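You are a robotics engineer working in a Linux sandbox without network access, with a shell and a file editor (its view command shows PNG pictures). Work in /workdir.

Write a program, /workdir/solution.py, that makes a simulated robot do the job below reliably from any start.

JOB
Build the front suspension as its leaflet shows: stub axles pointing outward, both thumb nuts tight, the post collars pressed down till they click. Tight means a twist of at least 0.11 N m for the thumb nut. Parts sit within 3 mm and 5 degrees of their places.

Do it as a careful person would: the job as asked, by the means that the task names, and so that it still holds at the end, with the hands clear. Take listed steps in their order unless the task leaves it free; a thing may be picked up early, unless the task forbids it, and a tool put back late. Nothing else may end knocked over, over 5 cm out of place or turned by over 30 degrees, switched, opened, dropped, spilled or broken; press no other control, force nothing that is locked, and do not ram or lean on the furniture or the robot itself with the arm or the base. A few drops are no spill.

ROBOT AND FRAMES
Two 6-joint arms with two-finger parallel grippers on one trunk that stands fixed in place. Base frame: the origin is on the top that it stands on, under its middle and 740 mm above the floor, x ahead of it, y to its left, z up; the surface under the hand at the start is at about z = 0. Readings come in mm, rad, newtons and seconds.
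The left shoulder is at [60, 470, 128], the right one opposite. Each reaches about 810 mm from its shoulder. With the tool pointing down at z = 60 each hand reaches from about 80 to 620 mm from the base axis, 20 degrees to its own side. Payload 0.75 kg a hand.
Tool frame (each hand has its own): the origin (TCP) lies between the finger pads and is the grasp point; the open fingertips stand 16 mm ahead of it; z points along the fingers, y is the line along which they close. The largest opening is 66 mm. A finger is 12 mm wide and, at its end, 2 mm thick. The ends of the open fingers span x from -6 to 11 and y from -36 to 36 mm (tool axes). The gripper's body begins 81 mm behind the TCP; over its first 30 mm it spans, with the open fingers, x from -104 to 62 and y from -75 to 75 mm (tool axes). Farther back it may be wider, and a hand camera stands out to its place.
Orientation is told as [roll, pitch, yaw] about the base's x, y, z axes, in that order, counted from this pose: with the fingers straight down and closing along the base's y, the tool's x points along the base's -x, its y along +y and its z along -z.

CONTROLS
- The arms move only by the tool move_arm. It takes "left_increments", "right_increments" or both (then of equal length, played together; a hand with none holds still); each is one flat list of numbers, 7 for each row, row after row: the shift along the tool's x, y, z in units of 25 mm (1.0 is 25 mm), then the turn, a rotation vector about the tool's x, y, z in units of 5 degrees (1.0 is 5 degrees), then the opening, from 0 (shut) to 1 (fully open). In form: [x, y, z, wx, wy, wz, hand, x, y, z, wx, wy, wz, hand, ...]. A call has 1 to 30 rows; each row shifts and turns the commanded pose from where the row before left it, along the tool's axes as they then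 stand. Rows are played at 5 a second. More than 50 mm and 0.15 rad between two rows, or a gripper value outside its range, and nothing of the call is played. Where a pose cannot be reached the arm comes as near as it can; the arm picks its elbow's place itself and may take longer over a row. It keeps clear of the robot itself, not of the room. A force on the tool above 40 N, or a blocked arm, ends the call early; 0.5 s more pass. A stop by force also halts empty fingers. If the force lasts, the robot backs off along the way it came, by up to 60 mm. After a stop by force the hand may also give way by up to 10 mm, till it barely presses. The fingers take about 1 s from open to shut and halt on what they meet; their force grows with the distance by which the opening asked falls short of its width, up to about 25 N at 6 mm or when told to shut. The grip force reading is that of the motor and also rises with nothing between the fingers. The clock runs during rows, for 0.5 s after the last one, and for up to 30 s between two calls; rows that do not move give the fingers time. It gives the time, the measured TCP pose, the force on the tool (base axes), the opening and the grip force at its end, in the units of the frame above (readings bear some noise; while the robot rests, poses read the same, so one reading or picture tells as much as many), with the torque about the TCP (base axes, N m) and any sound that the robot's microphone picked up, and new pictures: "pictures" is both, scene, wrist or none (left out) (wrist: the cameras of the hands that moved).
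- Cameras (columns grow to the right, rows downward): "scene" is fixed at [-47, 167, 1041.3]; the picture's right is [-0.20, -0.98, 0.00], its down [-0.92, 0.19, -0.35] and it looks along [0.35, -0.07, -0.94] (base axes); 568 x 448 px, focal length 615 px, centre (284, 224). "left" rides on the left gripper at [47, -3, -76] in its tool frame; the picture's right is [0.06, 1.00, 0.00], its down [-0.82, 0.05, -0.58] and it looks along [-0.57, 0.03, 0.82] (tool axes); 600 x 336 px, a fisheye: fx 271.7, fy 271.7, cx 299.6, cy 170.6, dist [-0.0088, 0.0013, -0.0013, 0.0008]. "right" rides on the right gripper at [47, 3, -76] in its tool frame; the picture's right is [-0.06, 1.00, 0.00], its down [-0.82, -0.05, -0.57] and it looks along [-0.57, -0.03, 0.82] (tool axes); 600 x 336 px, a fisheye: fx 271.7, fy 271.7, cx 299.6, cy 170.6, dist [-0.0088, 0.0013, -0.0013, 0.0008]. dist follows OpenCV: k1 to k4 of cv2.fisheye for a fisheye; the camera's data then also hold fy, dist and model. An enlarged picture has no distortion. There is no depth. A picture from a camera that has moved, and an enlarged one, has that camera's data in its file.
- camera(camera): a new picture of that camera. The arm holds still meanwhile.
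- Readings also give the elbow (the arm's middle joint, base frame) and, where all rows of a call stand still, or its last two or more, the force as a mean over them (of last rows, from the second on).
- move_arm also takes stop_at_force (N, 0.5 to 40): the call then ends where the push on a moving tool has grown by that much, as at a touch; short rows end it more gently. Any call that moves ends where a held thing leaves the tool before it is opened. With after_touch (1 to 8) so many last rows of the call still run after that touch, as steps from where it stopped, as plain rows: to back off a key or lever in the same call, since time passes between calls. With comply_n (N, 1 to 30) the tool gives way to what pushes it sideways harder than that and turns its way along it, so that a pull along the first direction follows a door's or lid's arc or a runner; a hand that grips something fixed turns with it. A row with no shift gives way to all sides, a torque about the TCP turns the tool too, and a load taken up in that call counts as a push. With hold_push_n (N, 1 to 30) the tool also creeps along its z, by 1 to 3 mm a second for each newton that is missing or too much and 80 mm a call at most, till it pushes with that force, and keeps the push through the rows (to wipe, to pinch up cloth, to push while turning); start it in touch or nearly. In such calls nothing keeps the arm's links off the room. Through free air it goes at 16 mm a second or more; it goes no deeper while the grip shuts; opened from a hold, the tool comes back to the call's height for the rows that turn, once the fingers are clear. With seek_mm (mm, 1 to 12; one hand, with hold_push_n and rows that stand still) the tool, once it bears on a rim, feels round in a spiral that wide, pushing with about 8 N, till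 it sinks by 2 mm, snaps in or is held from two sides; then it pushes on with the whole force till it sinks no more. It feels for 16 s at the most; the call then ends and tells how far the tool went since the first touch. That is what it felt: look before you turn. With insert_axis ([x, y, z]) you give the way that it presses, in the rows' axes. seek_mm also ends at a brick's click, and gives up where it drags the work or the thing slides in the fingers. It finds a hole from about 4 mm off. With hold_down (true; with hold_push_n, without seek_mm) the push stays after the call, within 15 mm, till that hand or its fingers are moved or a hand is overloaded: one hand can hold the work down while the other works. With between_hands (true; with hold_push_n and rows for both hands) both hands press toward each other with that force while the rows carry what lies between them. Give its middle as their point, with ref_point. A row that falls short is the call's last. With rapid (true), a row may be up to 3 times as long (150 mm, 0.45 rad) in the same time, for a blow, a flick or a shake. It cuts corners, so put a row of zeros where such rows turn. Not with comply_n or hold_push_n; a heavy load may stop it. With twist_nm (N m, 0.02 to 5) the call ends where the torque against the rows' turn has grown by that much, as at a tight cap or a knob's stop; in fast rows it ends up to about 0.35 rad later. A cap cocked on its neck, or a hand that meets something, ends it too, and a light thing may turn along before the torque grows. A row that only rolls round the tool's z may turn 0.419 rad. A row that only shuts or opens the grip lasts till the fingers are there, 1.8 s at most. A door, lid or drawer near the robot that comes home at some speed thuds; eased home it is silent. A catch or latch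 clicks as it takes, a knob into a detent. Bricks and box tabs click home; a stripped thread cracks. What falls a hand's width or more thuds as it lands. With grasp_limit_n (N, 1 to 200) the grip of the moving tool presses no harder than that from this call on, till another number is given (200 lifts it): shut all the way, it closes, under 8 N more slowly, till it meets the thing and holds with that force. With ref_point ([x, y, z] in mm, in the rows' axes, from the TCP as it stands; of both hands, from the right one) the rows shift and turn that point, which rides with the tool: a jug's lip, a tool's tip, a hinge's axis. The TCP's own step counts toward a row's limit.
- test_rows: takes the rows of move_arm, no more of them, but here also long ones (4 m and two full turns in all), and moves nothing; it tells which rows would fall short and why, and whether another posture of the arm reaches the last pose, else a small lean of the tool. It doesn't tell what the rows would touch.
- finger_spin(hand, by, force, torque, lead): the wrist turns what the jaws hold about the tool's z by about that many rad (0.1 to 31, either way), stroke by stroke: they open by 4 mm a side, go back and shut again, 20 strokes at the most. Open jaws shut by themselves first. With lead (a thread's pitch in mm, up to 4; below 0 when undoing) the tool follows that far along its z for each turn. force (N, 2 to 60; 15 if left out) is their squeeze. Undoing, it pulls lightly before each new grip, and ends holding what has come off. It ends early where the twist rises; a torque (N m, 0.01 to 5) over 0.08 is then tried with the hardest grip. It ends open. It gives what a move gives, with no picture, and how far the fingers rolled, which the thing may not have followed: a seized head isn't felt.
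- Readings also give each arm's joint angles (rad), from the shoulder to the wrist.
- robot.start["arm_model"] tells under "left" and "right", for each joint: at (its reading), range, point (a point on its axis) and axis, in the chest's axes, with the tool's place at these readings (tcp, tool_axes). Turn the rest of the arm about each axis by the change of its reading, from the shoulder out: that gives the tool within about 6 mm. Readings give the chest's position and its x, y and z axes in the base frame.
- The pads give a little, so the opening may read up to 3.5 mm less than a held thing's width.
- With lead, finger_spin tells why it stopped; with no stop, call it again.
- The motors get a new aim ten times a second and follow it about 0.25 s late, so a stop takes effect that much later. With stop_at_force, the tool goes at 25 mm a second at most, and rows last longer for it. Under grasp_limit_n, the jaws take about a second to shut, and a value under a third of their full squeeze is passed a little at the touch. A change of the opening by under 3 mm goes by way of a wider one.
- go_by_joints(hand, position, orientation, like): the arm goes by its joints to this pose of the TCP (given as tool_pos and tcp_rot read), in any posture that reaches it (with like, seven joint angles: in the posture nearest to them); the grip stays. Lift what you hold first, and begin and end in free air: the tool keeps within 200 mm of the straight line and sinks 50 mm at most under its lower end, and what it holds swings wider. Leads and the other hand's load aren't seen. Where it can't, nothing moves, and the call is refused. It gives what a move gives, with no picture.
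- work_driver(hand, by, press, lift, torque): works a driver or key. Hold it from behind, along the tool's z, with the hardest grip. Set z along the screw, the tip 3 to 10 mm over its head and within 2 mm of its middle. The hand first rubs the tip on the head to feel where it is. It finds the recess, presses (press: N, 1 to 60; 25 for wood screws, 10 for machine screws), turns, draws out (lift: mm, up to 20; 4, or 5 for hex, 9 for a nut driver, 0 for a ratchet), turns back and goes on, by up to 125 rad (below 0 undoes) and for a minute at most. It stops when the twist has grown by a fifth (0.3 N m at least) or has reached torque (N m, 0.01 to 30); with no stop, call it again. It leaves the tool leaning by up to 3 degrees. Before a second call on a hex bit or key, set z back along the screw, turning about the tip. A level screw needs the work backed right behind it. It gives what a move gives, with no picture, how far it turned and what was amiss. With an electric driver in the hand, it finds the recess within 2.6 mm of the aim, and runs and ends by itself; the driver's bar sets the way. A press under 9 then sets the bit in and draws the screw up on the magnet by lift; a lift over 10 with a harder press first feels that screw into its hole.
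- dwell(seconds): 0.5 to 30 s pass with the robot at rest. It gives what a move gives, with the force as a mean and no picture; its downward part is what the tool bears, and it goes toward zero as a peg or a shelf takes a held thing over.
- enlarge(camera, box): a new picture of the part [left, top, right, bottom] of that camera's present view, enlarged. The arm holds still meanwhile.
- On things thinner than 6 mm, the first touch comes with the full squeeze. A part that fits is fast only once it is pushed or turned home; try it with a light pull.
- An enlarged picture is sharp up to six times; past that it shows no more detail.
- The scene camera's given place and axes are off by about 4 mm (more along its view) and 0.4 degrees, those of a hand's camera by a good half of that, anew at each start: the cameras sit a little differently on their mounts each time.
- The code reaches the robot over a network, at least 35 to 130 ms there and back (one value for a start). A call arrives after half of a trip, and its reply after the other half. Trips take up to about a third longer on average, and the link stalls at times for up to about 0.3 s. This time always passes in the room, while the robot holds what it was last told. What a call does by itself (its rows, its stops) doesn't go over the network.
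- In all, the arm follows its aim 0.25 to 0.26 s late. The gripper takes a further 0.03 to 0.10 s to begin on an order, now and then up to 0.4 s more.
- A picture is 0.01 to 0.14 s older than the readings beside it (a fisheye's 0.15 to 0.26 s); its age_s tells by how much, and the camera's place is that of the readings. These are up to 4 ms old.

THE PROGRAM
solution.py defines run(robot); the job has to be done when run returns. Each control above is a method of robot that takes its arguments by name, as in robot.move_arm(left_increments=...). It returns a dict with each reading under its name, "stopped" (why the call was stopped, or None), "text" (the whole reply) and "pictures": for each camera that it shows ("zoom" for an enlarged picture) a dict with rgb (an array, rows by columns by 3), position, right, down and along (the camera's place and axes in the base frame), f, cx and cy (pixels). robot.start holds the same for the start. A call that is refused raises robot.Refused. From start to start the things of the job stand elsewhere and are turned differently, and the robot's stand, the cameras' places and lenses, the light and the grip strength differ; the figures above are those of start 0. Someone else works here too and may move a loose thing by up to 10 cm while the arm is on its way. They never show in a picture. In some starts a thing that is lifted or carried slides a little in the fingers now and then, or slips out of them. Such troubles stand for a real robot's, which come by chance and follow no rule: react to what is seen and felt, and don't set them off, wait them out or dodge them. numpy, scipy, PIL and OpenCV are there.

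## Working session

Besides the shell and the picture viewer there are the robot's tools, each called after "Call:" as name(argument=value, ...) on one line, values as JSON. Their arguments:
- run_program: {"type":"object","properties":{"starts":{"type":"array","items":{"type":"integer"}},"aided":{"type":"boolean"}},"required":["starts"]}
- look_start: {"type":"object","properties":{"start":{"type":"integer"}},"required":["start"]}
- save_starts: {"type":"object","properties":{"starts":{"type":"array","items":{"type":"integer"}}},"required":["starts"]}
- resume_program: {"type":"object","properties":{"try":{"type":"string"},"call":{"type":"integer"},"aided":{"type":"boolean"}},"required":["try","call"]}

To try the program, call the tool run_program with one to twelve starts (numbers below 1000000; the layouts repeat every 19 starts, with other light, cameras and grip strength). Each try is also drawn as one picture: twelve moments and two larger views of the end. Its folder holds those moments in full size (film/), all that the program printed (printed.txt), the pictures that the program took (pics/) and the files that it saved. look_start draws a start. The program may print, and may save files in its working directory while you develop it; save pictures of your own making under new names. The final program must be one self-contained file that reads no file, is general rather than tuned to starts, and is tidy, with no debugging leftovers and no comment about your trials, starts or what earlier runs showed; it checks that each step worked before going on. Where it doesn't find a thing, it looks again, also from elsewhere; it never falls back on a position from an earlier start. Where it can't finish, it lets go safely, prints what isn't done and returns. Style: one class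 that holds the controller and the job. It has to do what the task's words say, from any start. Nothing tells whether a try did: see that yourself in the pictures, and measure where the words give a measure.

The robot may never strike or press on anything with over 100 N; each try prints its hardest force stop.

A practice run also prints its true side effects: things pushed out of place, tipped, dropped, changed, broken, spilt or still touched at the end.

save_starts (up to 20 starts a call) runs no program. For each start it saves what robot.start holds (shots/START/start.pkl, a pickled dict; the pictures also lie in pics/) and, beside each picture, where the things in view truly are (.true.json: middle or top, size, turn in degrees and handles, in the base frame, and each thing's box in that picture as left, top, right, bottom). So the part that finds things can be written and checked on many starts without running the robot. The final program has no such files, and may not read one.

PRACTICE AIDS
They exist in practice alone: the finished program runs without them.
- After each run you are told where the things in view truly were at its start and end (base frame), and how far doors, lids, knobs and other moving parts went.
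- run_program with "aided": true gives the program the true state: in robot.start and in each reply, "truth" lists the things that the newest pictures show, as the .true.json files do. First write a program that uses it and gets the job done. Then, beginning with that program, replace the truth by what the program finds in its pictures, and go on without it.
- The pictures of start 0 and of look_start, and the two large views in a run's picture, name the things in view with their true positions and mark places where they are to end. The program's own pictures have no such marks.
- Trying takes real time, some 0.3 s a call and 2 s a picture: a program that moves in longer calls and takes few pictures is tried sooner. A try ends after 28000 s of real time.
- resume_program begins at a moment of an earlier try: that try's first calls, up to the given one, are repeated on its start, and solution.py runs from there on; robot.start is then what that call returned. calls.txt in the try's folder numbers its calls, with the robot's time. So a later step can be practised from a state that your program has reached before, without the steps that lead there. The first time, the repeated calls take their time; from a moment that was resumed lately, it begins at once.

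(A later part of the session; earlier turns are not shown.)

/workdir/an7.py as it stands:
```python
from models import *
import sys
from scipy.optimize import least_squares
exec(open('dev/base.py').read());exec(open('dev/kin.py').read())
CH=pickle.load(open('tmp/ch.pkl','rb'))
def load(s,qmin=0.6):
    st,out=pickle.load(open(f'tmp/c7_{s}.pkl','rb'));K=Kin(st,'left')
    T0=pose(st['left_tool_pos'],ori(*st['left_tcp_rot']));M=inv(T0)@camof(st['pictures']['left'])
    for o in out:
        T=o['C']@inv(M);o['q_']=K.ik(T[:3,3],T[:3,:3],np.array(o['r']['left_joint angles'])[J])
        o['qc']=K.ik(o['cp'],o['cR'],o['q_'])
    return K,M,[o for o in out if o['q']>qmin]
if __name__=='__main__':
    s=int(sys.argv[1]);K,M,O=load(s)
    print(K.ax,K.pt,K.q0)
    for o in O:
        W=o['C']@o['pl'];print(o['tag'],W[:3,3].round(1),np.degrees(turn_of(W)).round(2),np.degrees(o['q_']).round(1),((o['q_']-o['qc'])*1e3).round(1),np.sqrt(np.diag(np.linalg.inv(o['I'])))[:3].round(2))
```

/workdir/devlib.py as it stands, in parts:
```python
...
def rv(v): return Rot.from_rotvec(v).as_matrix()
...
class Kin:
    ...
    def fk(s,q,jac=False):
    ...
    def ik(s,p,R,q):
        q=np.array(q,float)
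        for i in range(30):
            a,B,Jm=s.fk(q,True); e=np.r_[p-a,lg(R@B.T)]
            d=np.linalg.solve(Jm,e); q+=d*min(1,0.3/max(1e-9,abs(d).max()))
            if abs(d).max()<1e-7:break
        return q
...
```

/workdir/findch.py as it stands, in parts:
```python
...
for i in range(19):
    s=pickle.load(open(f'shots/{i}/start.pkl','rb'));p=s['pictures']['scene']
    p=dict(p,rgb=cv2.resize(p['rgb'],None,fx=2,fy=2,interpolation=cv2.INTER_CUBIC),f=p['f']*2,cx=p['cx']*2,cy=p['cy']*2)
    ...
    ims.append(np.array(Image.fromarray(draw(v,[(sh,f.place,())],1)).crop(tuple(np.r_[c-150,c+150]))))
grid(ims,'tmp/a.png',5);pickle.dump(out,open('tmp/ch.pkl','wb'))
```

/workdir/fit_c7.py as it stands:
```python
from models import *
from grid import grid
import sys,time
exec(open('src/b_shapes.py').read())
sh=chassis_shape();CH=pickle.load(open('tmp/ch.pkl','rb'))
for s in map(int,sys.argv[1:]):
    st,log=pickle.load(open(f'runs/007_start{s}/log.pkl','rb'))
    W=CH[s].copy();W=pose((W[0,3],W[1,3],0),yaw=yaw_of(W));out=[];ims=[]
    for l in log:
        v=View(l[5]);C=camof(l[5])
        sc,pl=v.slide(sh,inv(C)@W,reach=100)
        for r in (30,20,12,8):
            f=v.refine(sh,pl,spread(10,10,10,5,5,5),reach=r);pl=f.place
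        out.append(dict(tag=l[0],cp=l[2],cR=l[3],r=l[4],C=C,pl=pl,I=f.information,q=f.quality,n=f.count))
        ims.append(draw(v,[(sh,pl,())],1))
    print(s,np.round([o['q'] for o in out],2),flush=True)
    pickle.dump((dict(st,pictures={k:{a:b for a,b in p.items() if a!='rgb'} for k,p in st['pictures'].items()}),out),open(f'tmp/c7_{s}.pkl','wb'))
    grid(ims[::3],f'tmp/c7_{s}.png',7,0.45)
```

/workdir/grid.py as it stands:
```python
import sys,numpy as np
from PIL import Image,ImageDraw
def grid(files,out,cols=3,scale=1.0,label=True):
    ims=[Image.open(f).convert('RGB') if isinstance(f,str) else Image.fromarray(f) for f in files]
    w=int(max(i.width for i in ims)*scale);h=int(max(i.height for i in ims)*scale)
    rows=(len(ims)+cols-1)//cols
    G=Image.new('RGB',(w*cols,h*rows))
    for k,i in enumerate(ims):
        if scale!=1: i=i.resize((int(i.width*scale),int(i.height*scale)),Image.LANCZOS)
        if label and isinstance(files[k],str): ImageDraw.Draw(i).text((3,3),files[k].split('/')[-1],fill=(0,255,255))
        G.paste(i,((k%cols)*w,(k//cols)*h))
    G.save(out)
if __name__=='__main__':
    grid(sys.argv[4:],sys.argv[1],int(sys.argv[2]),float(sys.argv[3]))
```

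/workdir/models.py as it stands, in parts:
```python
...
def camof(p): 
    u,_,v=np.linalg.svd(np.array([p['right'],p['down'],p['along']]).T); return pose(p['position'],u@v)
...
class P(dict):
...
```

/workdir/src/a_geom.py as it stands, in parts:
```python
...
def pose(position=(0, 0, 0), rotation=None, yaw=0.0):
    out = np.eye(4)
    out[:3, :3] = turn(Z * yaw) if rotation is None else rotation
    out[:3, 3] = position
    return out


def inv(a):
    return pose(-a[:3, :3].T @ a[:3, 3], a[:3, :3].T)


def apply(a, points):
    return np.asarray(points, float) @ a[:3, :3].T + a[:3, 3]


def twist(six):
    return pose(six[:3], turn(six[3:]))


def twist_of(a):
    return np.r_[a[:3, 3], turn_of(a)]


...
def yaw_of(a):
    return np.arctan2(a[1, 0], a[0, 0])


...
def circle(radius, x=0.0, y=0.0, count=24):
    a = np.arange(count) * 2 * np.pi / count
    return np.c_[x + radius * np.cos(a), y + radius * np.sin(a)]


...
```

```bash
cd /workdir; sed -i 's/007_start/008_start/; s/for r in (30,20,12,8)/for r in (30,16,8)/; s/cR=l\[3\],r=l\[4\]/cR=l[3],r=l[4],r0=l[6],side=l[1]/' fit_c7.py; sed -i "s/K=Kin(st,'left')/sd=out[0]['side'];K=Kin(st,sd)/; s/st\['left_tool_pos'\],ori(\*st\['left_tcp_rot'\])/st[sd+'_tool_pos'],ori(*st[sd+'_tcp_rot'])/; s/st\['pictures'\]\['left'\]/st['pictures'][sd]/; s/o\['r'\]\['left_joint angles'\]/o['r'][sd+'_joint angles']/" an7.py
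export OMP_NUM_THREADS=1 OPENBLAS_NUM_THREADS=1; (python fit_c7.py 2 5 & python fit_c7.py 7 13; wait)
cat > an7b.py <<'E'
from an7 import *
s=int(sys.argv[1]);K,M,O=load(s,float(sys.argv[2]))
O=[o for o in O if o['tag'][0]=='j'];W=O[0]['C']@O[0]['pl'];q0=O[0]['q_']
for o in O:
    T=W@inv(o['pl'])@inv(M);qt=K.ik(T[:3,3],T[:3,:3],o['q_']);sd=o['side']
    p,R,Jm=K.fk(o['q_'],True)
    f=lambda a:' '.join('%5.1f'%x for x in a)
    print(o['tag'],'cmd',f((o['qc']-q0)*1e3),'| read',f((o['q_']-q0)*1e3),'| true',f((qt-q0)*1e3),'| dp',f(T[:3,3]-p))
E
python an7b.py 2 0.5; python an7b.py 7 0.5
```

```text
7 [0.73 0.72 0.72 0.7  0.74 0.61 0.67 0.71 0.73 0.67 0.71 0.77 0.62 0.65 0.69 0.68 0.62 0.74 0.68 0.66 0.67 0.65 0.67 0.68 0.69 0.67 0.64 0.61 0.61 0.64 0.68 0.68 0.67 0.68 0.68 0.68 0.68 0.68 0.67
 0.66 0.67 0.68 0.69 0.7  0.68 0.69 0.69 0.7  0.71 0.71 0.71 0.72 0.71 0.71 0.72 0.6  0.64 0.61 0.64 0.61]
2 [0.78 0.8  0.36 0.75 0.69 0.73 0.75 0.72 0.74 0.7  0.74 0.74 0.7  0.71 0.71 0.7  0.69 0.73 0.76 0.75 0.75 0.73 0.75 0.75 0.76 0.73 0.71 0.7  0.71 0.72 0.73 0.71 0.71 0.7  0.71 0.72 0.74 0.74 0.73
 0.71 0.73 0.74 0.74 0.74 0.73 0.74 0.73 0.73 0.74 0.75 0.74 0.74 0.75 0.75 0.74 0.68 0.67 0.65 0.69 0.66]
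13 [0.78 0.75 0.77 0.76 0.74 0.65 0.7  0.78 0.81 0.72 0.78 0.83 0.69 0.77 0.78 0.81 0.79 0.79 0.73 0.74 0.74 0.73 0.74 0.75 0.74 0.74 0.73 0.72 0.73 0.73 0.74 0.73 0.73 0.72 0.73 0.73 0.75 0.75 0.76
 0.75 0.76 0.75 0.75 0.74 0.73 0.73 0.74 0.74 0.75 0.77 0.77 0.75 0.75 0.76 0.75 0.67 0.71 0.68 0.69 0.7 ]
5 [0.78 0.79 0.77 0.77 0.71 0.79 0.78 0.76 0.78 0.79 0.76 0.82 0.8  0.74 0.74 0.79 0.66 0.75 0.79 0.8  0.75 0.75 0.78 0.77 0.81 0.71 0.74 0.74 0.75 0.74 0.71 0.72 0.75 0.76 0.73 0.71 0.7  0.72 0.71
 0.71 0.71 0.73 0.75 0.76 0.77 0.77 0.73 0.74 0.78 0.78 0.79 0.78 0.78 0.77 0.75 0.7  0.66 0.77 0.78 0.62]
j cmd   2.2   7.8   3.8  -1.8  -4.7  -6.4 | read   0.0   0.0   0.0   0.0   0.0   0.0 | true  -0.0  -0.0   0.0  -0.0   0.0  -0.0 | dp   0.0   0.0   0.0
j0 cmd  12.2   7.8   3.8  -1.8  -4.7  -6.4 | read   6.7   2.9  -0.5   0.3  -0.7  -8.4 | true   7.3   3.8  -2.2  -0.1   0.7  -6.9 | dp  -0.1  -0.2   0.1
j0 cmd  17.2   7.8   3.8  -1.8  -4.7  -6.4 | read  12.1   3.4  -1.1   0.1  -1.4  -9.3 | true  13.1   5.1  -3.1  -0.3  -0.6  -6.7 | dp  -0.1  -0.5  -0.2
j0 cmd  22.2   7.8   3.8  -1.8  -4.7  -6.4 | read  19.4   4.4  -1.7  -0.0   0.5  -8.8 | true  20.4   6.3  -4.6  -0.2   2.0  -6.8 | dp  -0.1  -0.6   0.0
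j0 cmd  12.2   7.8   3.8  -1.8  -4.7  -6.4 | read  15.0   5.5  -2.6  -0.2  -1.4  -9.4 | true  15.6   6.3  -3.1  -0.3  -1.1  -7.8 | dp  -0.2  -0.2  -0.2
j0 cmd   7.2   7.8   3.8  -1.8  -4.7  -6.4 | read   8.9   5.0  -0.3  -0.3  -3.4  -9.3 | true   9.6   6.1  -1.9  -0.6  -2.3  -7.7 | dp  -0.1  -0.3  -0.0
j0 cmd   2.2   7.8   3.8  -1.8  -4.7  -6.4 | read   4.7   6.0   0.6  -0.6  -5.3  -9.2 | true   4.4   5.3   0.8  -0.2  -4.7  -8.8 | dp  -0.1   0.2   0.2
j1 cmd   2.2  47.8   3.8  -1.8  -4.7  -6.4 | read   3.6  37.2   1.2  -5.9  -5.0  -9.5 | true   1.7  35.7   3.5  -3.7  -5.5 -10.3 | dp  -0.0   0.7  -0.0
j1 cmd   2.2  67.8   3.8  -1.8  -4.7  -6.4 | read   3.1  57.7   2.1  -5.9  -5.4  -9.9 | true   0.6  55.8   5.5  -2.6  -6.5 -10.9 | dp   0.0   0.8  -0.1
j1 cmd   2.2  87.8   3.8  -1.8  -4.7  -6.4 | read   2.9  80.8   0.3  -5.8  -3.1 -10.0 | true  -0.4  78.1   5.6  -1.5  -5.2 -11.6 | dp  -0.1   1.2  -0.2
j1 cmd   2.2  47.8   3.8  -1.8  -4.7  -6.4 | read   1.9  77.7   0.5  -2.2  -2.2 -10.7 | true  -1.0  75.4   5.6   2.2  -4.8 -12.1 | dp  -0.1   0.9  -0.4
j1 cmd   2.2  27.8   3.8  -1.8  -4.7  -6.4 | read   2.2  55.5   1.4  -5.0  -5.0 -10.4 | true   0.1  53.6   4.8  -1.6  -6.2 -11.4 | dp  -0.2   0.7  -0.2
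j1 cmd   2.2   7.8   3.8  -1.8  -4.7  -6.4 | read   2.8  39.4   2.1  -1.9  -5.5  -9.2 | true   1.4  38.5   3.6   0.3  -5.6  -9.5 | dp  -0.1   0.4   0.0
j2 cmd   2.2   7.8  23.8  -1.8  -4.7  -6.4 | read   2.9  34.0  22.0  -1.9  -8.1  -8.9 | true   1.5  31.9  25.1   0.7  -9.2  -9.2 | dp  -0.2   0.5   0.1
j2 cmd   2.2   7.8  33.8  -1.8  -4.7  -6.4 | read   2.8  32.7  29.4  -2.5  -7.7  -9.3 | true   1.6  30.4  32.9   1.0  -9.0  -9.0 | dp  -0.5   0.4   0.1
j2 cmd   2.2   7.8  43.8  -1.8  -4.7  -6.4 | read   2.4  31.3  36.0  -2.2  -2.9  -9.9 | true   1.7  29.0  39.5   1.1  -4.1  -8.6 | dp  -0.7   0.3   0.0
j2 cmd   2.2   7.8  23.8  -1.8  -4.7  -6.4 | read   2.6  30.3  22.8  -3.2   0.2  -9.4 | true   1.6  28.6  25.5  -0.3  -0.6  -9.0 | dp  -0.4   0.3   0.0
j2 cmd   2.2   7.8  13.8  -1.8  -4.7  -6.4 | read   3.0  28.7  16.6  -4.1  -0.1  -8.7 | true   1.7  27.9  17.9  -1.5  -0.1  -9.0 | dp  -0.2   0.3  -0.0
j2 cmd   2.2   7.8   3.8  -1.8  -4.7  -6.4 | read   3.3  29.3  -0.8  -5.2   1.1  -8.5 | true   2.0  28.0   1.0  -3.1   1.1  -9.1 | dp  -0.1   0.5   0.1
j3 cmd   2.2   7.8   3.8  18.2  -4.7  -6.4 | read   3.1  27.4  -0.4  10.7  -3.1  -6.8 | true   2.3  26.8   0.9  12.1  -4.4  -6.1 | dp   0.0   0.1  -0.1
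j3 cmd   2.2   7.8   3.8  28.2  -4.7  -6.4 | read   3.3  27.0  -1.1  20.8  -3.1  -6.4 | true   2.6  26.1   0.0  21.8  -4.7  -5.6 | dp   0.1   0.1   0.1
j3 cmd   2.2   7.8   3.8  38.2  -4.7  -6.4 | read   3.6  26.4  -1.8  31.3  -2.9  -6.2 | true   2.9  25.8  -1.1  32.1  -4.9  -5.1 | dp   0.3  -0.1   0.1
j3 cmd   2.2   7.8   3.8  18.2  -4.7  -6.4 | read   3.0  26.2  -1.9  16.0  -3.7  -6.9 | true   2.5  25.0  -0.9  17.1  -4.1  -5.8 | dp  -0.1   0.1   0.2
j3 cmd   2.2   7.8   3.8   8.2  -4.7  -6.4 | read   3.1  24.9  -0.8   6.5  -3.6  -6.9 | true   2.6  24.2   0.4   7.4  -4.6  -5.9 | dp  -0.0   0.1  -0.0
j3 cmd   2.2   7.8   3.8  -1.8  -4.7  -6.4 | read   3.2  24.4   0.5  -2.1  -4.6  -6.8 | true   2.4  23.5   1.2  -1.0  -4.0  -6.5 | dp  -0.1   0.3   0.2
j4 cmd   2.2   7.8   3.8  -1.8  15.3  -6.4 | read   2.8  23.1   1.6  -2.0  10.5  -6.8 | true   2.4  22.5   2.2  -0.2  10.8  -6.5 | dp  -0.3   0.0   0.1
j4 cmd   2.2   7.8   3.8  -1.8  25.3  -6.4 | read   2.9  23.1   0.8  -2.6  22.0  -6.9 | true   2.5  21.6   2.6   0.3  21.7  -6.5 | dp  -0.5   0.1   0.2
j4 cmd   2.2   7.8   3.8  -1.8  35.3  -6.4 | read   3.0  22.6  -0.8  -2.5  38.1  -6.6 | true   2.6  21.2   1.7   1.1  37.1  -6.8 | dp  -0.7   0.0  -0.0
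j4 cmd   2.2   7.8   3.8  -1.8  15.3  -6.4 | read   3.3  22.0  -0.9  -2.8  22.5  -6.6 | true   2.7  20.9   0.6  -0.4  22.5  -6.6 | dp  -0.4   0.2   0.1
j4 cmd   2.2   7.8   3.8  -1.8   5.3  -6.4 | read   3.7  20.7  -0.8  -3.7  13.9  -6.1 | true   2.9  20.9  -0.4  -1.6  13.8  -6.2 | dp  -0.1   0.1  -0.2
j4 cmd   2.2   7.8   3.8  -1.8  -4.7  -6.4 | read   3.5  21.0  -0.3  -3.7   0.1  -6.6 | true   2.9  20.6  -0.0  -2.6   0.7  -6.2 | dp  -0.0   0.2   0.1
j5 cmd   2.2   7.8   3.8  -1.8  -4.7   9.6 | read   3.7  20.5   0.3  -3.8  -3.8   4.6 | true   2.9  20.2   0.4  -2.9  -3.1   4.8 | dp   0.1   0.3   0.1
j5 cmd   2.2   7.8   3.8  -1.8  -4.7  17.6 | read   3.5  20.1   0.2  -4.1  -3.5  11.1 | true   3.0  19.7   0.4  -3.3  -2.7  11.5 | dp  -0.1   0.2   0.1
j5 cmd   2.2   7.8   3.8  -1.8  -4.7  25.6 | read   3.5  20.0  -1.2  -4.2  -0.9  24.1 | true   3.0  19.4  -0.8  -3.1  -0.1  24.7 | dp  -0.1   0.2   0.1
j5 cmd   2.2   7.8   3.8  -1.8  -4.7   9.6 | read   3.6  19.6  -2.3  -4.2   0.0  15.9 | true   3.1  19.4  -2.0  -3.3   0.4  16.2 | dp  -0.1   0.1  -0.0
j5 cmd   2.2   7.8   3.8  -1.8  -4.7   1.6 | read   3.6  18.7  -1.7  -4.4   0.2   6.5 | true   3.2  19.1  -1.9  -3.2   0.6   6.8 | dp  -0.0  -0.0  -0.1
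j5 cmd   2.2   7.8   3.8  -1.8  -4.7  -6.4 | read   4.0  18.5  -1.3  -4.6   0.1   1.7 | true   3.3  18.6  -1.3  -3.4   0.5   1.6 | dp   0.0   0.1  -0.1
j cmd   0.3 138.7 -360.4  -4.8 262.3 -69.2 | read   0.0   0.0   0.0   0.0   0.0   0.0 | true  -0.0   0.0  -0.0  -0.0   0.0   0.0 | dp   0.0   0.0   0.0
j0 cmd  10.3 138.7 -360.4  -4.8 262.3 -69.2 | read   6.6  -0.7  -2.0  -0.5   0.9  -0.9 | true   6.7  -1.4   0.0  -0.4  -0.3  -0.7 | dp  -0.2  -0.1  -0.2
j0 cmd  15.3 138.7 -360.4  -4.8 262.3 -69.2 | read   9.4  -3.0  -0.6  -0.5  -0.0  -0.9 | true   9.7  -2.7  -0.8  -0.8   0.1  -0.9 | dp  -0.1   0.1  -0.2
j0 cmd  20.3 138.7 -360.4  -4.8 262.3 -69.2 | read  15.7  -3.4  -3.5  -0.4   1.5  -1.1 | true  16.1  -3.9  -1.0  -1.4  -0.2  -0.6 | dp  -0.1  -0.1  -0.4
j0 cmd  10.3 138.7 -360.4  -4.8 262.3 -69.2 | read  10.7  -6.3  -3.8   0.1   4.9  -6.0 | true  11.1  -5.5  -4.6  -1.1   5.4  -5.2 | dp   0.0   0.0  -0.2
j0 cmd   5.3 138.7 -360.4  -4.8 262.3 -69.2 | read   6.8  -6.2  -7.2  -0.1   6.1  -6.4 | true   7.3  -6.8  -5.6  -0.6   5.6  -6.1 | dp  -0.3  -0.1  -0.1
j0 cmd   0.3 138.7 -360.4  -4.8 262.3 -69.2 | read   1.1  -7.2  -6.7   0.3   6.1  -6.1 | true   1.2  -8.4  -4.2  -0.1   5.3  -6.2 | dp  -0.2  -0.3  -0.1
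j1 cmd   0.3 178.7 -360.4  -4.8 262.3 -69.2 | read  -1.2  12.1 -19.1   3.1  12.3  -6.3 | true  -0.2  12.5 -20.0   2.9  13.1  -5.8 | dp  -0.4   0.3   0.0
j1 cmd   0.3 198.7 -360.4  -4.8 262.3 -69.2 | read  -1.4  35.2 -27.0   3.3  13.6  -6.2 | true  -0.9  34.7 -27.7   3.2  14.8  -5.8 | dp  -0.3   0.1   0.4
j1 cmd   0.3 218.7 -360.4  -4.8 262.3 -69.2 | read  -1.7  55.7 -30.2   3.4  13.6  -6.1 | true  -1.5  57.0 -34.0   4.1  16.2  -6.3 | dp  -0.0   0.3   0.4
j1 cmd   0.3 178.7 -360.4  -4.8 262.3 -69.2 | read  -1.6  54.5 -27.4   5.3  12.6  -5.8 | true  -1.9  56.1 -30.9   6.5  14.6  -6.6 | dp   0.1   0.3   0.2
j1 cmd   0.3 158.7 -360.4  -4.8 262.3 -69.2 | read  -1.6  29.4 -15.8   4.3   7.1  -5.9 | true  -1.6  30.0 -16.5   4.7   7.3  -6.1 | dp  -0.1   0.1  -0.1
j1 cmd   0.3 138.7 -360.4  -4.8 262.3 -69.2 | read  -1.3   4.3  -7.4   3.2   3.7  -5.1 | true  -1.4   3.3  -5.2   3.6   2.7  -6.0 | dp  -0.1  -0.2  -0.1
j2 cmd   0.3 138.7 -340.4  -4.8 262.3 -69.2 | read  -1.7   2.9   2.3   4.6   5.4  -5.7 | true  -1.6   0.2   8.1   5.1   2.2  -6.4 | dp  -0.4  -0.4  -0.3
j2 cmd   0.3 138.7 -330.4  -4.8 262.3 -69.2 | read  -2.0  -0.3   9.3   6.1   5.3  -5.8 | true  -1.8  -0.8  10.6   6.6   4.4  -6.3 | dp  -0.2   0.0  -0.1
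j2 cmd   0.3 138.7 -320.4  -4.8 262.3 -69.2 | read  -2.4  -1.1   8.6   5.6  15.8  -5.8 | true  -2.0  -2.1  10.5   6.2  14.9  -6.1 | dp  -0.4   0.0  -0.0
j2 cmd   0.3 138.7 -340.4  -4.8 262.3 -69.2 | read  -2.0  -1.6   7.1   5.3  10.3  -5.9 | true  -2.1  -2.7   9.5   6.1   8.7  -6.2 | dp  -0.2  -0.1  -0.2
j2 cmd   0.3 138.7 -350.4  -4.8 262.3 -69.2 | read  -2.4  -2.5   6.2   5.2   3.4  -6.0 | true  -2.2  -3.9   8.8   5.9   2.2  -6.6 | dp  -0.4  -0.1  -0.1
j2 cmd   0.3 138.7 -360.4  -4.8 262.3 -69.2 | read  -2.0  -4.3   3.9   4.8  -0.4  -5.5 | true  -2.2  -5.4   6.0   5.4  -1.5  -6.2 | dp  -0.1  -0.2  -0.0
j3 cmd   0.3 138.7 -360.4  15.2 262.3 -69.2 | read  -2.1  -6.5   4.3  15.2  -1.3  -6.0 | true  -1.7  -6.5   5.1  15.6  -1.8  -6.5 | dp  -0.3   0.1  -0.3
j3 cmd   0.3 138.7 -360.4  25.2 262.3 -69.2 | read  -1.7  -7.1   2.8  27.6  -3.7 -10.5 | true  -1.4  -8.1   5.7  27.3  -5.8 -11.2 | dp  -0.2  -0.1  -0.3
j3 cmd   0.3 138.7 -360.4  35.2 262.3 -69.2 | read  -2.0  -8.4   3.3  35.5  -4.4 -11.0 | true  -1.3  -9.3   5.2  35.6  -5.6 -11.3 | dp  -0.4   0.1  -0.1
j3 cmd   0.3 138.7 -360.4  15.2 262.3 -69.2 | read  -2.2  -9.0  -0.1  26.7  -0.6 -11.1 | true  -1.5 -10.5   2.9  26.6  -2.3 -11.4 | dp  -0.5   0.0  -0.1
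j3 cmd   0.3 138.7 -360.4   5.2 262.3 -69.2 | read  -2.0  -9.7  -0.7  15.3  -0.1 -10.7 | true  -1.8 -11.6   2.8  15.2  -1.8 -11.2 | dp  -0.3  -0.2   0.0
j3 cmd   0.3 138.7 -360.4  -4.8 262.3 -69.2 | read  -2.1 -10.9   0.0   5.1  -0.2  -5.8 | true  -1.8 -12.8   3.8   5.2  -1.9  -5.6 | dp  -0.4  -0.2  -0.2
j4 cmd   0.3 138.7 -360.4  -4.8 282.3 -69.2 | read  -1.8 -12.5   1.9   2.0  12.1  -5.3 | true  -1.7 -14.6   6.1   2.2  10.0  -5.9 | dp  -0.3  -0.3  -0.1
j4 cmd   0.3 138.7 -360.4  -4.8 292.3 -69.2 | read  -2.1 -13.8  -1.4   6.5  31.6  -6.0 | true  -1.6 -16.1   3.4   6.3  29.4  -5.6 | dp  -0.5  -0.3  -0.2
j4 cmd   0.3 138.7 -360.4  -4.8 302.3 -69.2 | read  -1.9 -14.2   0.1   2.5  32.8  -5.6 | true  -1.6 -17.1   6.1   2.8  29.6  -5.8 | dp  -0.4  -0.4  -0.2
j4 cmd   0.3 138.7 -360.4  -4.8 282.3 -69.2 | read  -1.7 -14.9   1.0   3.3  21.3  -5.3 | true  -1.6 -17.2   4.8   3.6  19.8  -5.8 | dp  -0.3  -0.3   0.1
j4 cmd   0.3 138.7 -360.4  -4.8 272.3 -69.2 | read  -1.9 -15.4   0.7   3.2   9.5  -5.7 | true  -1.6 -17.4   4.8   3.3   7.5  -5.6 | dp  -0.4  -0.3  -0.1
j4 cmd   0.3 138.7 -360.4  -4.8 262.3 -69.2 | read  -2.4 -17.0   1.1   3.4   8.2  -5.9 | true  -1.9 -18.1   3.8   3.5   6.8  -5.9 | dp  -0.4  -0.0  -0.2
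j5 cmd   0.3 138.7 -360.4  -4.8 262.3 -53.2 | read  -2.3 -16.2  -2.3   3.4   5.8  10.6 | true  -2.0 -18.7   2.9   3.4   3.1  10.4 | dp  -0.4  -0.4  -0.2
j5 cmd   0.3 138.7 -360.4  -4.8 262.3 -45.2 | read  -2.5 -16.4  -3.4   3.5   5.3  10.6 | true  -2.1 -19.1   1.9   3.4   2.9  10.4 | dp  -0.5  -0.4  -0.2
j5 cmd   0.3 138.7 -360.4  -4.8 262.3 -37.2 | read  -2.4 -17.9  -3.9   3.7   5.4  22.8 | true  -2.3 -19.5   0.7   3.8   2.6  22.5 | dp  -0.2  -0.3  -0.5
j5 cmd   0.3 138.7 -360.4  -4.8 262.3 -53.2 | read  -2.8 -17.7  -3.4   2.2   4.1  14.6 | true  -2.3 -19.7   0.0   2.3   2.7  14.4 | dp  -0.5  -0.2   0.0
j5 cmd   0.3 138.7 -360.4  -4.8 262.3 -61.2 | read  -2.5 -18.7  -2.6   4.2   3.6   9.8 | true  -2.3 -19.9   0.2   4.2   2.3   9.4 | dp  -0.2  -0.2  -0.2
j5 cmd   0.3 138.7 -360.4  -4.8 262.3 -69.2 | read  -2.5 -18.4  -4.0   3.0   4.3   0.9 | true  -2.1 -20.7   1.3   2.9   1.2   1.3 | dp  -0.4  -0.3  -0.3
```

```bash
cd /workdir; cat > an7c.py <<'E'
from an7 import *
def feats(K,q):
    R=np.eye(3);t=np.zeros(3);A=[];P=[]
    for a,p,d in zip(K.ax,K.pt,q-K.q0):
        A.append(R@a);P.append(R@p+t);r=rv(a*d);t=t+R@(p-r@p);R=R@r
    tcp=R@K.tcp+t
    ms=[((P[1]+P[2])/2,0.8,1),((P[2]+P[4])/2,0.9,2),((P[4]+tcp)/2,0.8,5)]
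    return np.array([sum(A[j]@np.cross(c-P[j],[0,0,-9.81e-3*m]) for c,m,k in ms if k>=j) for j in range(6)])
for s in (2,5,7,13):
    K,M,O=load(s,0.55);O=[o for i,o in enumerate(O) if o['tag'] in('c','far') or i%6==0]
    for o in O:o['g']=feats(K,o['q_'])
    W0=pose(CH[s][:3,3]*[1,1,0],yaw=yaw_of(CH[s]))
    for mode in (0,1,2):
        def res(x,full=False):
            W=W0@twist([x[0],x[1],0,0,0,x[2]]);out=[];E=[]
            for o in O:
                q=o['q_']+x[3:9]+(o['g']*x[15:21] if mode else 0)
                p,R=K.fk(q);C=pose(p,R)
                if mode==2: C=twist(x[21:27])@C
                C=C@M@twist(x[9:15]);e=twist_of(inv(o['pl'])@inv(C)@W)
                e[:3]+=np.cross(e[3:],[0,0,50]);E.append(e);out.append(e/np.r_[.2,.2,.2,[.002]*3])
            if full:return np.array(E),W
            return np.r_[np.concatenate(out),x[3:9]/0.04,x[9:12]/3,x[12:15]/0.006,x[15:21]/np.array([.01,.01,.01,.03,.03,.03]),x[21:24]/2,x[24:27]/0.005]
        r=least_squares(res,np.zeros(27),x_scale=np.r_[1,1,[.002]*7,1,1,1,[.002]*9,1,1,1,[.002]*3]);E,W=res(r.x,True);x=r.x
        print(s,mode,'rms',E[:,:3].std(0).round(2),np.degrees(E[:,3:].std(0)).round(2),'max',abs(E[:,:3]).max().round(2),'W',W[:2,3].round(1),np.degrees(yaw_of(W)).round(2))
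        print('    off',np.degrees(x[3:9]).round(2),'cam',x[9:12].round(2),np.degrees(x[12:15]).round(2),'sag',(x[15:21]*1e3).round(1),'base',x[21:24].round(1),np.degrees(x[24:]).round(2))
    print('  q',np.degrees([o['q_'] for o in O if o['tag']=='j0'][:1]).round(1),'elbow min',min(np.degrees(o['q_'][2]) for o in O),'g',O[0]['g'])
print(np.degrees(K.lim))
E
python an7c.py
```

```text
2 0 rms [0.11 0.09 0.16] [0.05 0.07 0.04] max 0.39 W [367.1 106.5] -0.32
    off [ 0.   -0.09  0.13  1.35 -0.66 -3.71] cam [-0.46  0.78  4.22] [-0.42 -0.15  0.  ] sag [0. 0. 0. 0. 0. 0.] base [0. 0. 0.] [0. 0. 0.]
2 1 rms [0.11 0.09 0.16] [0.05 0.07 0.04] max 0.41 W [367.  106.7] -0.32
    off [-0.   -0.16  0.01  1.35 -0.77 -3.71] cam [-0.46  1.02  3.9 ] [-0.41 -0.15 -0.  ] sag [-0.   0.1  1.2 -4.6 -7.5 -0. ] base [0. 0. 0.] [0. 0. 0.]
2 2 rms [0.1  0.1  0.15] [0.03 0.06 0.04] max 0.32 W [366.4 106.7] -0.35
    off [ 0.02  0.12  0.1   1.39 -0.7  -3.73] cam [-0.41  1.8   2.95] [-0.37 -0.17 -0.01] sag [  0.    0.1   0.2  -8.7 -10.2   0. ] base [-0.   0.  -0.5] [-0.17 -0.22  0.  ]
  q [[51.8 21.2 78.4  0.1 80.1 31.4]] elbow min 71.0025840511253 g [ 0.     6.889  3.627  0.015 -0.041  0.   ]
5 0 rms [0.11 0.13 0.17] [0.03 0.08 0.04] max 0.44 W [315.1  11.2] 0.41
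    off [-0.    0.04  0.06 -0.83  1.39  0.19] cam [3.59 2.04 0.69] [ 0.16 -0.01 -0.06] sag [0. 0. 0. 0. 0. 0.] base [0. 0. 0.] [0. 0. 0.]
5 1 rms [0.11 0.12 0.16] [0.03 0.08 0.04] max 0.41 W [315.2  10.9] 0.41
    off [-0.    0.14  0.64 -0.83  1.39  0.19] cam [3.59 2.21 0.45] [ 0.16 -0.01 -0.06] sag [ 0.  -0.  -3.1 -2.3  4.1  0. ] base [0. 0. 0.] [0. 0. 0.]
5 2 rms [0.1  0.13 0.16] [0.03 0.08 0.04] max 0.45 W [314.9  10.9] 0.39
    off [-0.01  0.23  0.62 -0.79  1.39  0.17] cam [3.64 2.22 0.47] [ 0.17 -0.02 -0.07] sag [ 0.  -0.1 -3.  -1.9  4.2  0. ] base [-0.   0.   0.3] [-0.03 -0.1   0.  ]
  q [[62.3 37.7 51.1 -0.2 90.9 42. ]] elbow min 33.03327960344074 g [ 0.     8.289  3.618  0.008 -0.035  0.   ]
7 0 rms [0.18 0.26 0.22] [0.06 0.09 0.05] max 0.93 W [361.4  11.7] 0.2
    off [-0.   -0.06 -0.37  0.24  1.72 -0.91] cam [-1.92 -4.47  5.  ] [0.16 0.12 0.08] sag [0. 0. 0. 0. 0. 0.] base [0. 0. 0.] [0. 0. 0.]
7 1 rms [0.17 0.25 0.19] [0.06 0.09 0.05] max 0.87 W [361.5  12. ] 0.21
    off [ 0.    0.08  0.17  0.25  1.67 -0.92] cam [-1.91 -4.13  4.52] [0.15 0.11 0.07] sag [ 0.  -0.1 -2.8 -2.8  2.2  0.1] base [0. 0. 0.] [0. 0. 0.]
7 2 rms [0.15 0.25 0.15] [0.04 0.09 0.03] max 0.82 W [362.3  11.3] 0.09
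    off [-0.02  0.15  0.17  0.12  1.68 -0.84] cam [-1.72 -3.    2.89] [0.14 0.04 0.03] sag [ 0.  -0.1 -2.8 -8.9 -7.4  0. ] base [-0.   0.  -0.7] [ 0.17  0.15 -0.  ]
  q [[58.6 41.3 49.9  0.3 86.  42.1]] elbow min 9.77504915244634 g [ 0.     9.133  3.406 -0.022  0.025 -0.   ]
13 0 rms [0.22 0.33 0.22] [0.03 0.07 0.05] max 0.86 W [376.1   2.4] -0.94
    off [ 0.    0.08 -0.41 -3.25  0.46 -0.18] cam [-0.43 -0.09  2.87] [0.02 0.02 0.01] sag [0. 0. 0. 0. 0. 0.] base [0. 0. 0.] [0. 0. 0.]
13 1 rms [0.19 0.3  0.18] [0.04 0.07 0.05] max 0.76 W [376.    2.1] -0.94
    off [ 0.   -0.18  0.62 -3.25  0.49 -0.18] cam [-0.47 -0.45  3.38] [0.03 0.01 0.01] sag [-0.   0.3 -4.6  9.9  4.8  0. ] base [0. 0. 0.] [0. 0. 0.]
13 2 rms [0.19 0.3  0.18] [0.04 0.07 0.05] max 0.76 W [376.    2.1] -0.94
    off [-0.   -0.19  0.6  -3.26  0.5  -0.18] cam [-0.46 -0.08  2.85] [0.03 0.01 0.  ] sag [ 0.   0.3 -4.6  7.7  2.3  0. ] base [ 0.   0.  -0.7] [0.01 0.01 0.  ]
  q [[57.5 41.4 50.2  0.5 86.3 41. ]] elbow min 7.836854809479526 g [ 0.     9.073  3.46  -0.027  0.025 -0.   ]
[[-175.  175.]
 [-104.   70.]
 [   2.  178.]
 [-175.  175.]
 [-105.  126.]
 [-175.  175.]]
```

```bash
cd /workdir; cat > rect.py <<'E'
from models import *
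from grid import grid
import sys
ims=[]
for i in map(int,sys.argv[1:]):
    s=pickle.load(open(f'shots/{i}/start.pkl','rb'));p=s['pictures']['scene'];C=inv(camof(p))
    k=0.5;xs=np.arange(850,-100,-1/k);ys=np.arange(650,-700,-1/k)
    P_=np.stack(np.broadcast_arrays(xs[:,None],ys[None],0*xs[:,None]),-1);c=apply(C,P_)
    uv=(p['f']*c[...,:2]/c[...,2:]+[p['cx']-.5,p['cy']-.5]).astype(np.float32)
    im=cv2.remap(p['rgb'],uv,None,cv2.INTER_CUBIC)
    for x in range(0,801,100):
        for y in range(-600,601,100): cv2.circle(im,(int((650-y)*k),int((850-x)*k)),2 if x%500==0 or y==0 else 1,(0,255,255),-1)
    cv2.putText(im,f"{i} cam {np.round(p['position'])}",(5,15),0,0.5,(255,255,0),1);ims.append(im)
grid(ims,'tmp/a.png',3)
E
python rect.py 0 1 2 3 4 5 6 8 9; cp tmp/a.png tmp/b.png; python rect.py 10 11 12 13 14 15 16 17 18
```

```text
(no output)
```

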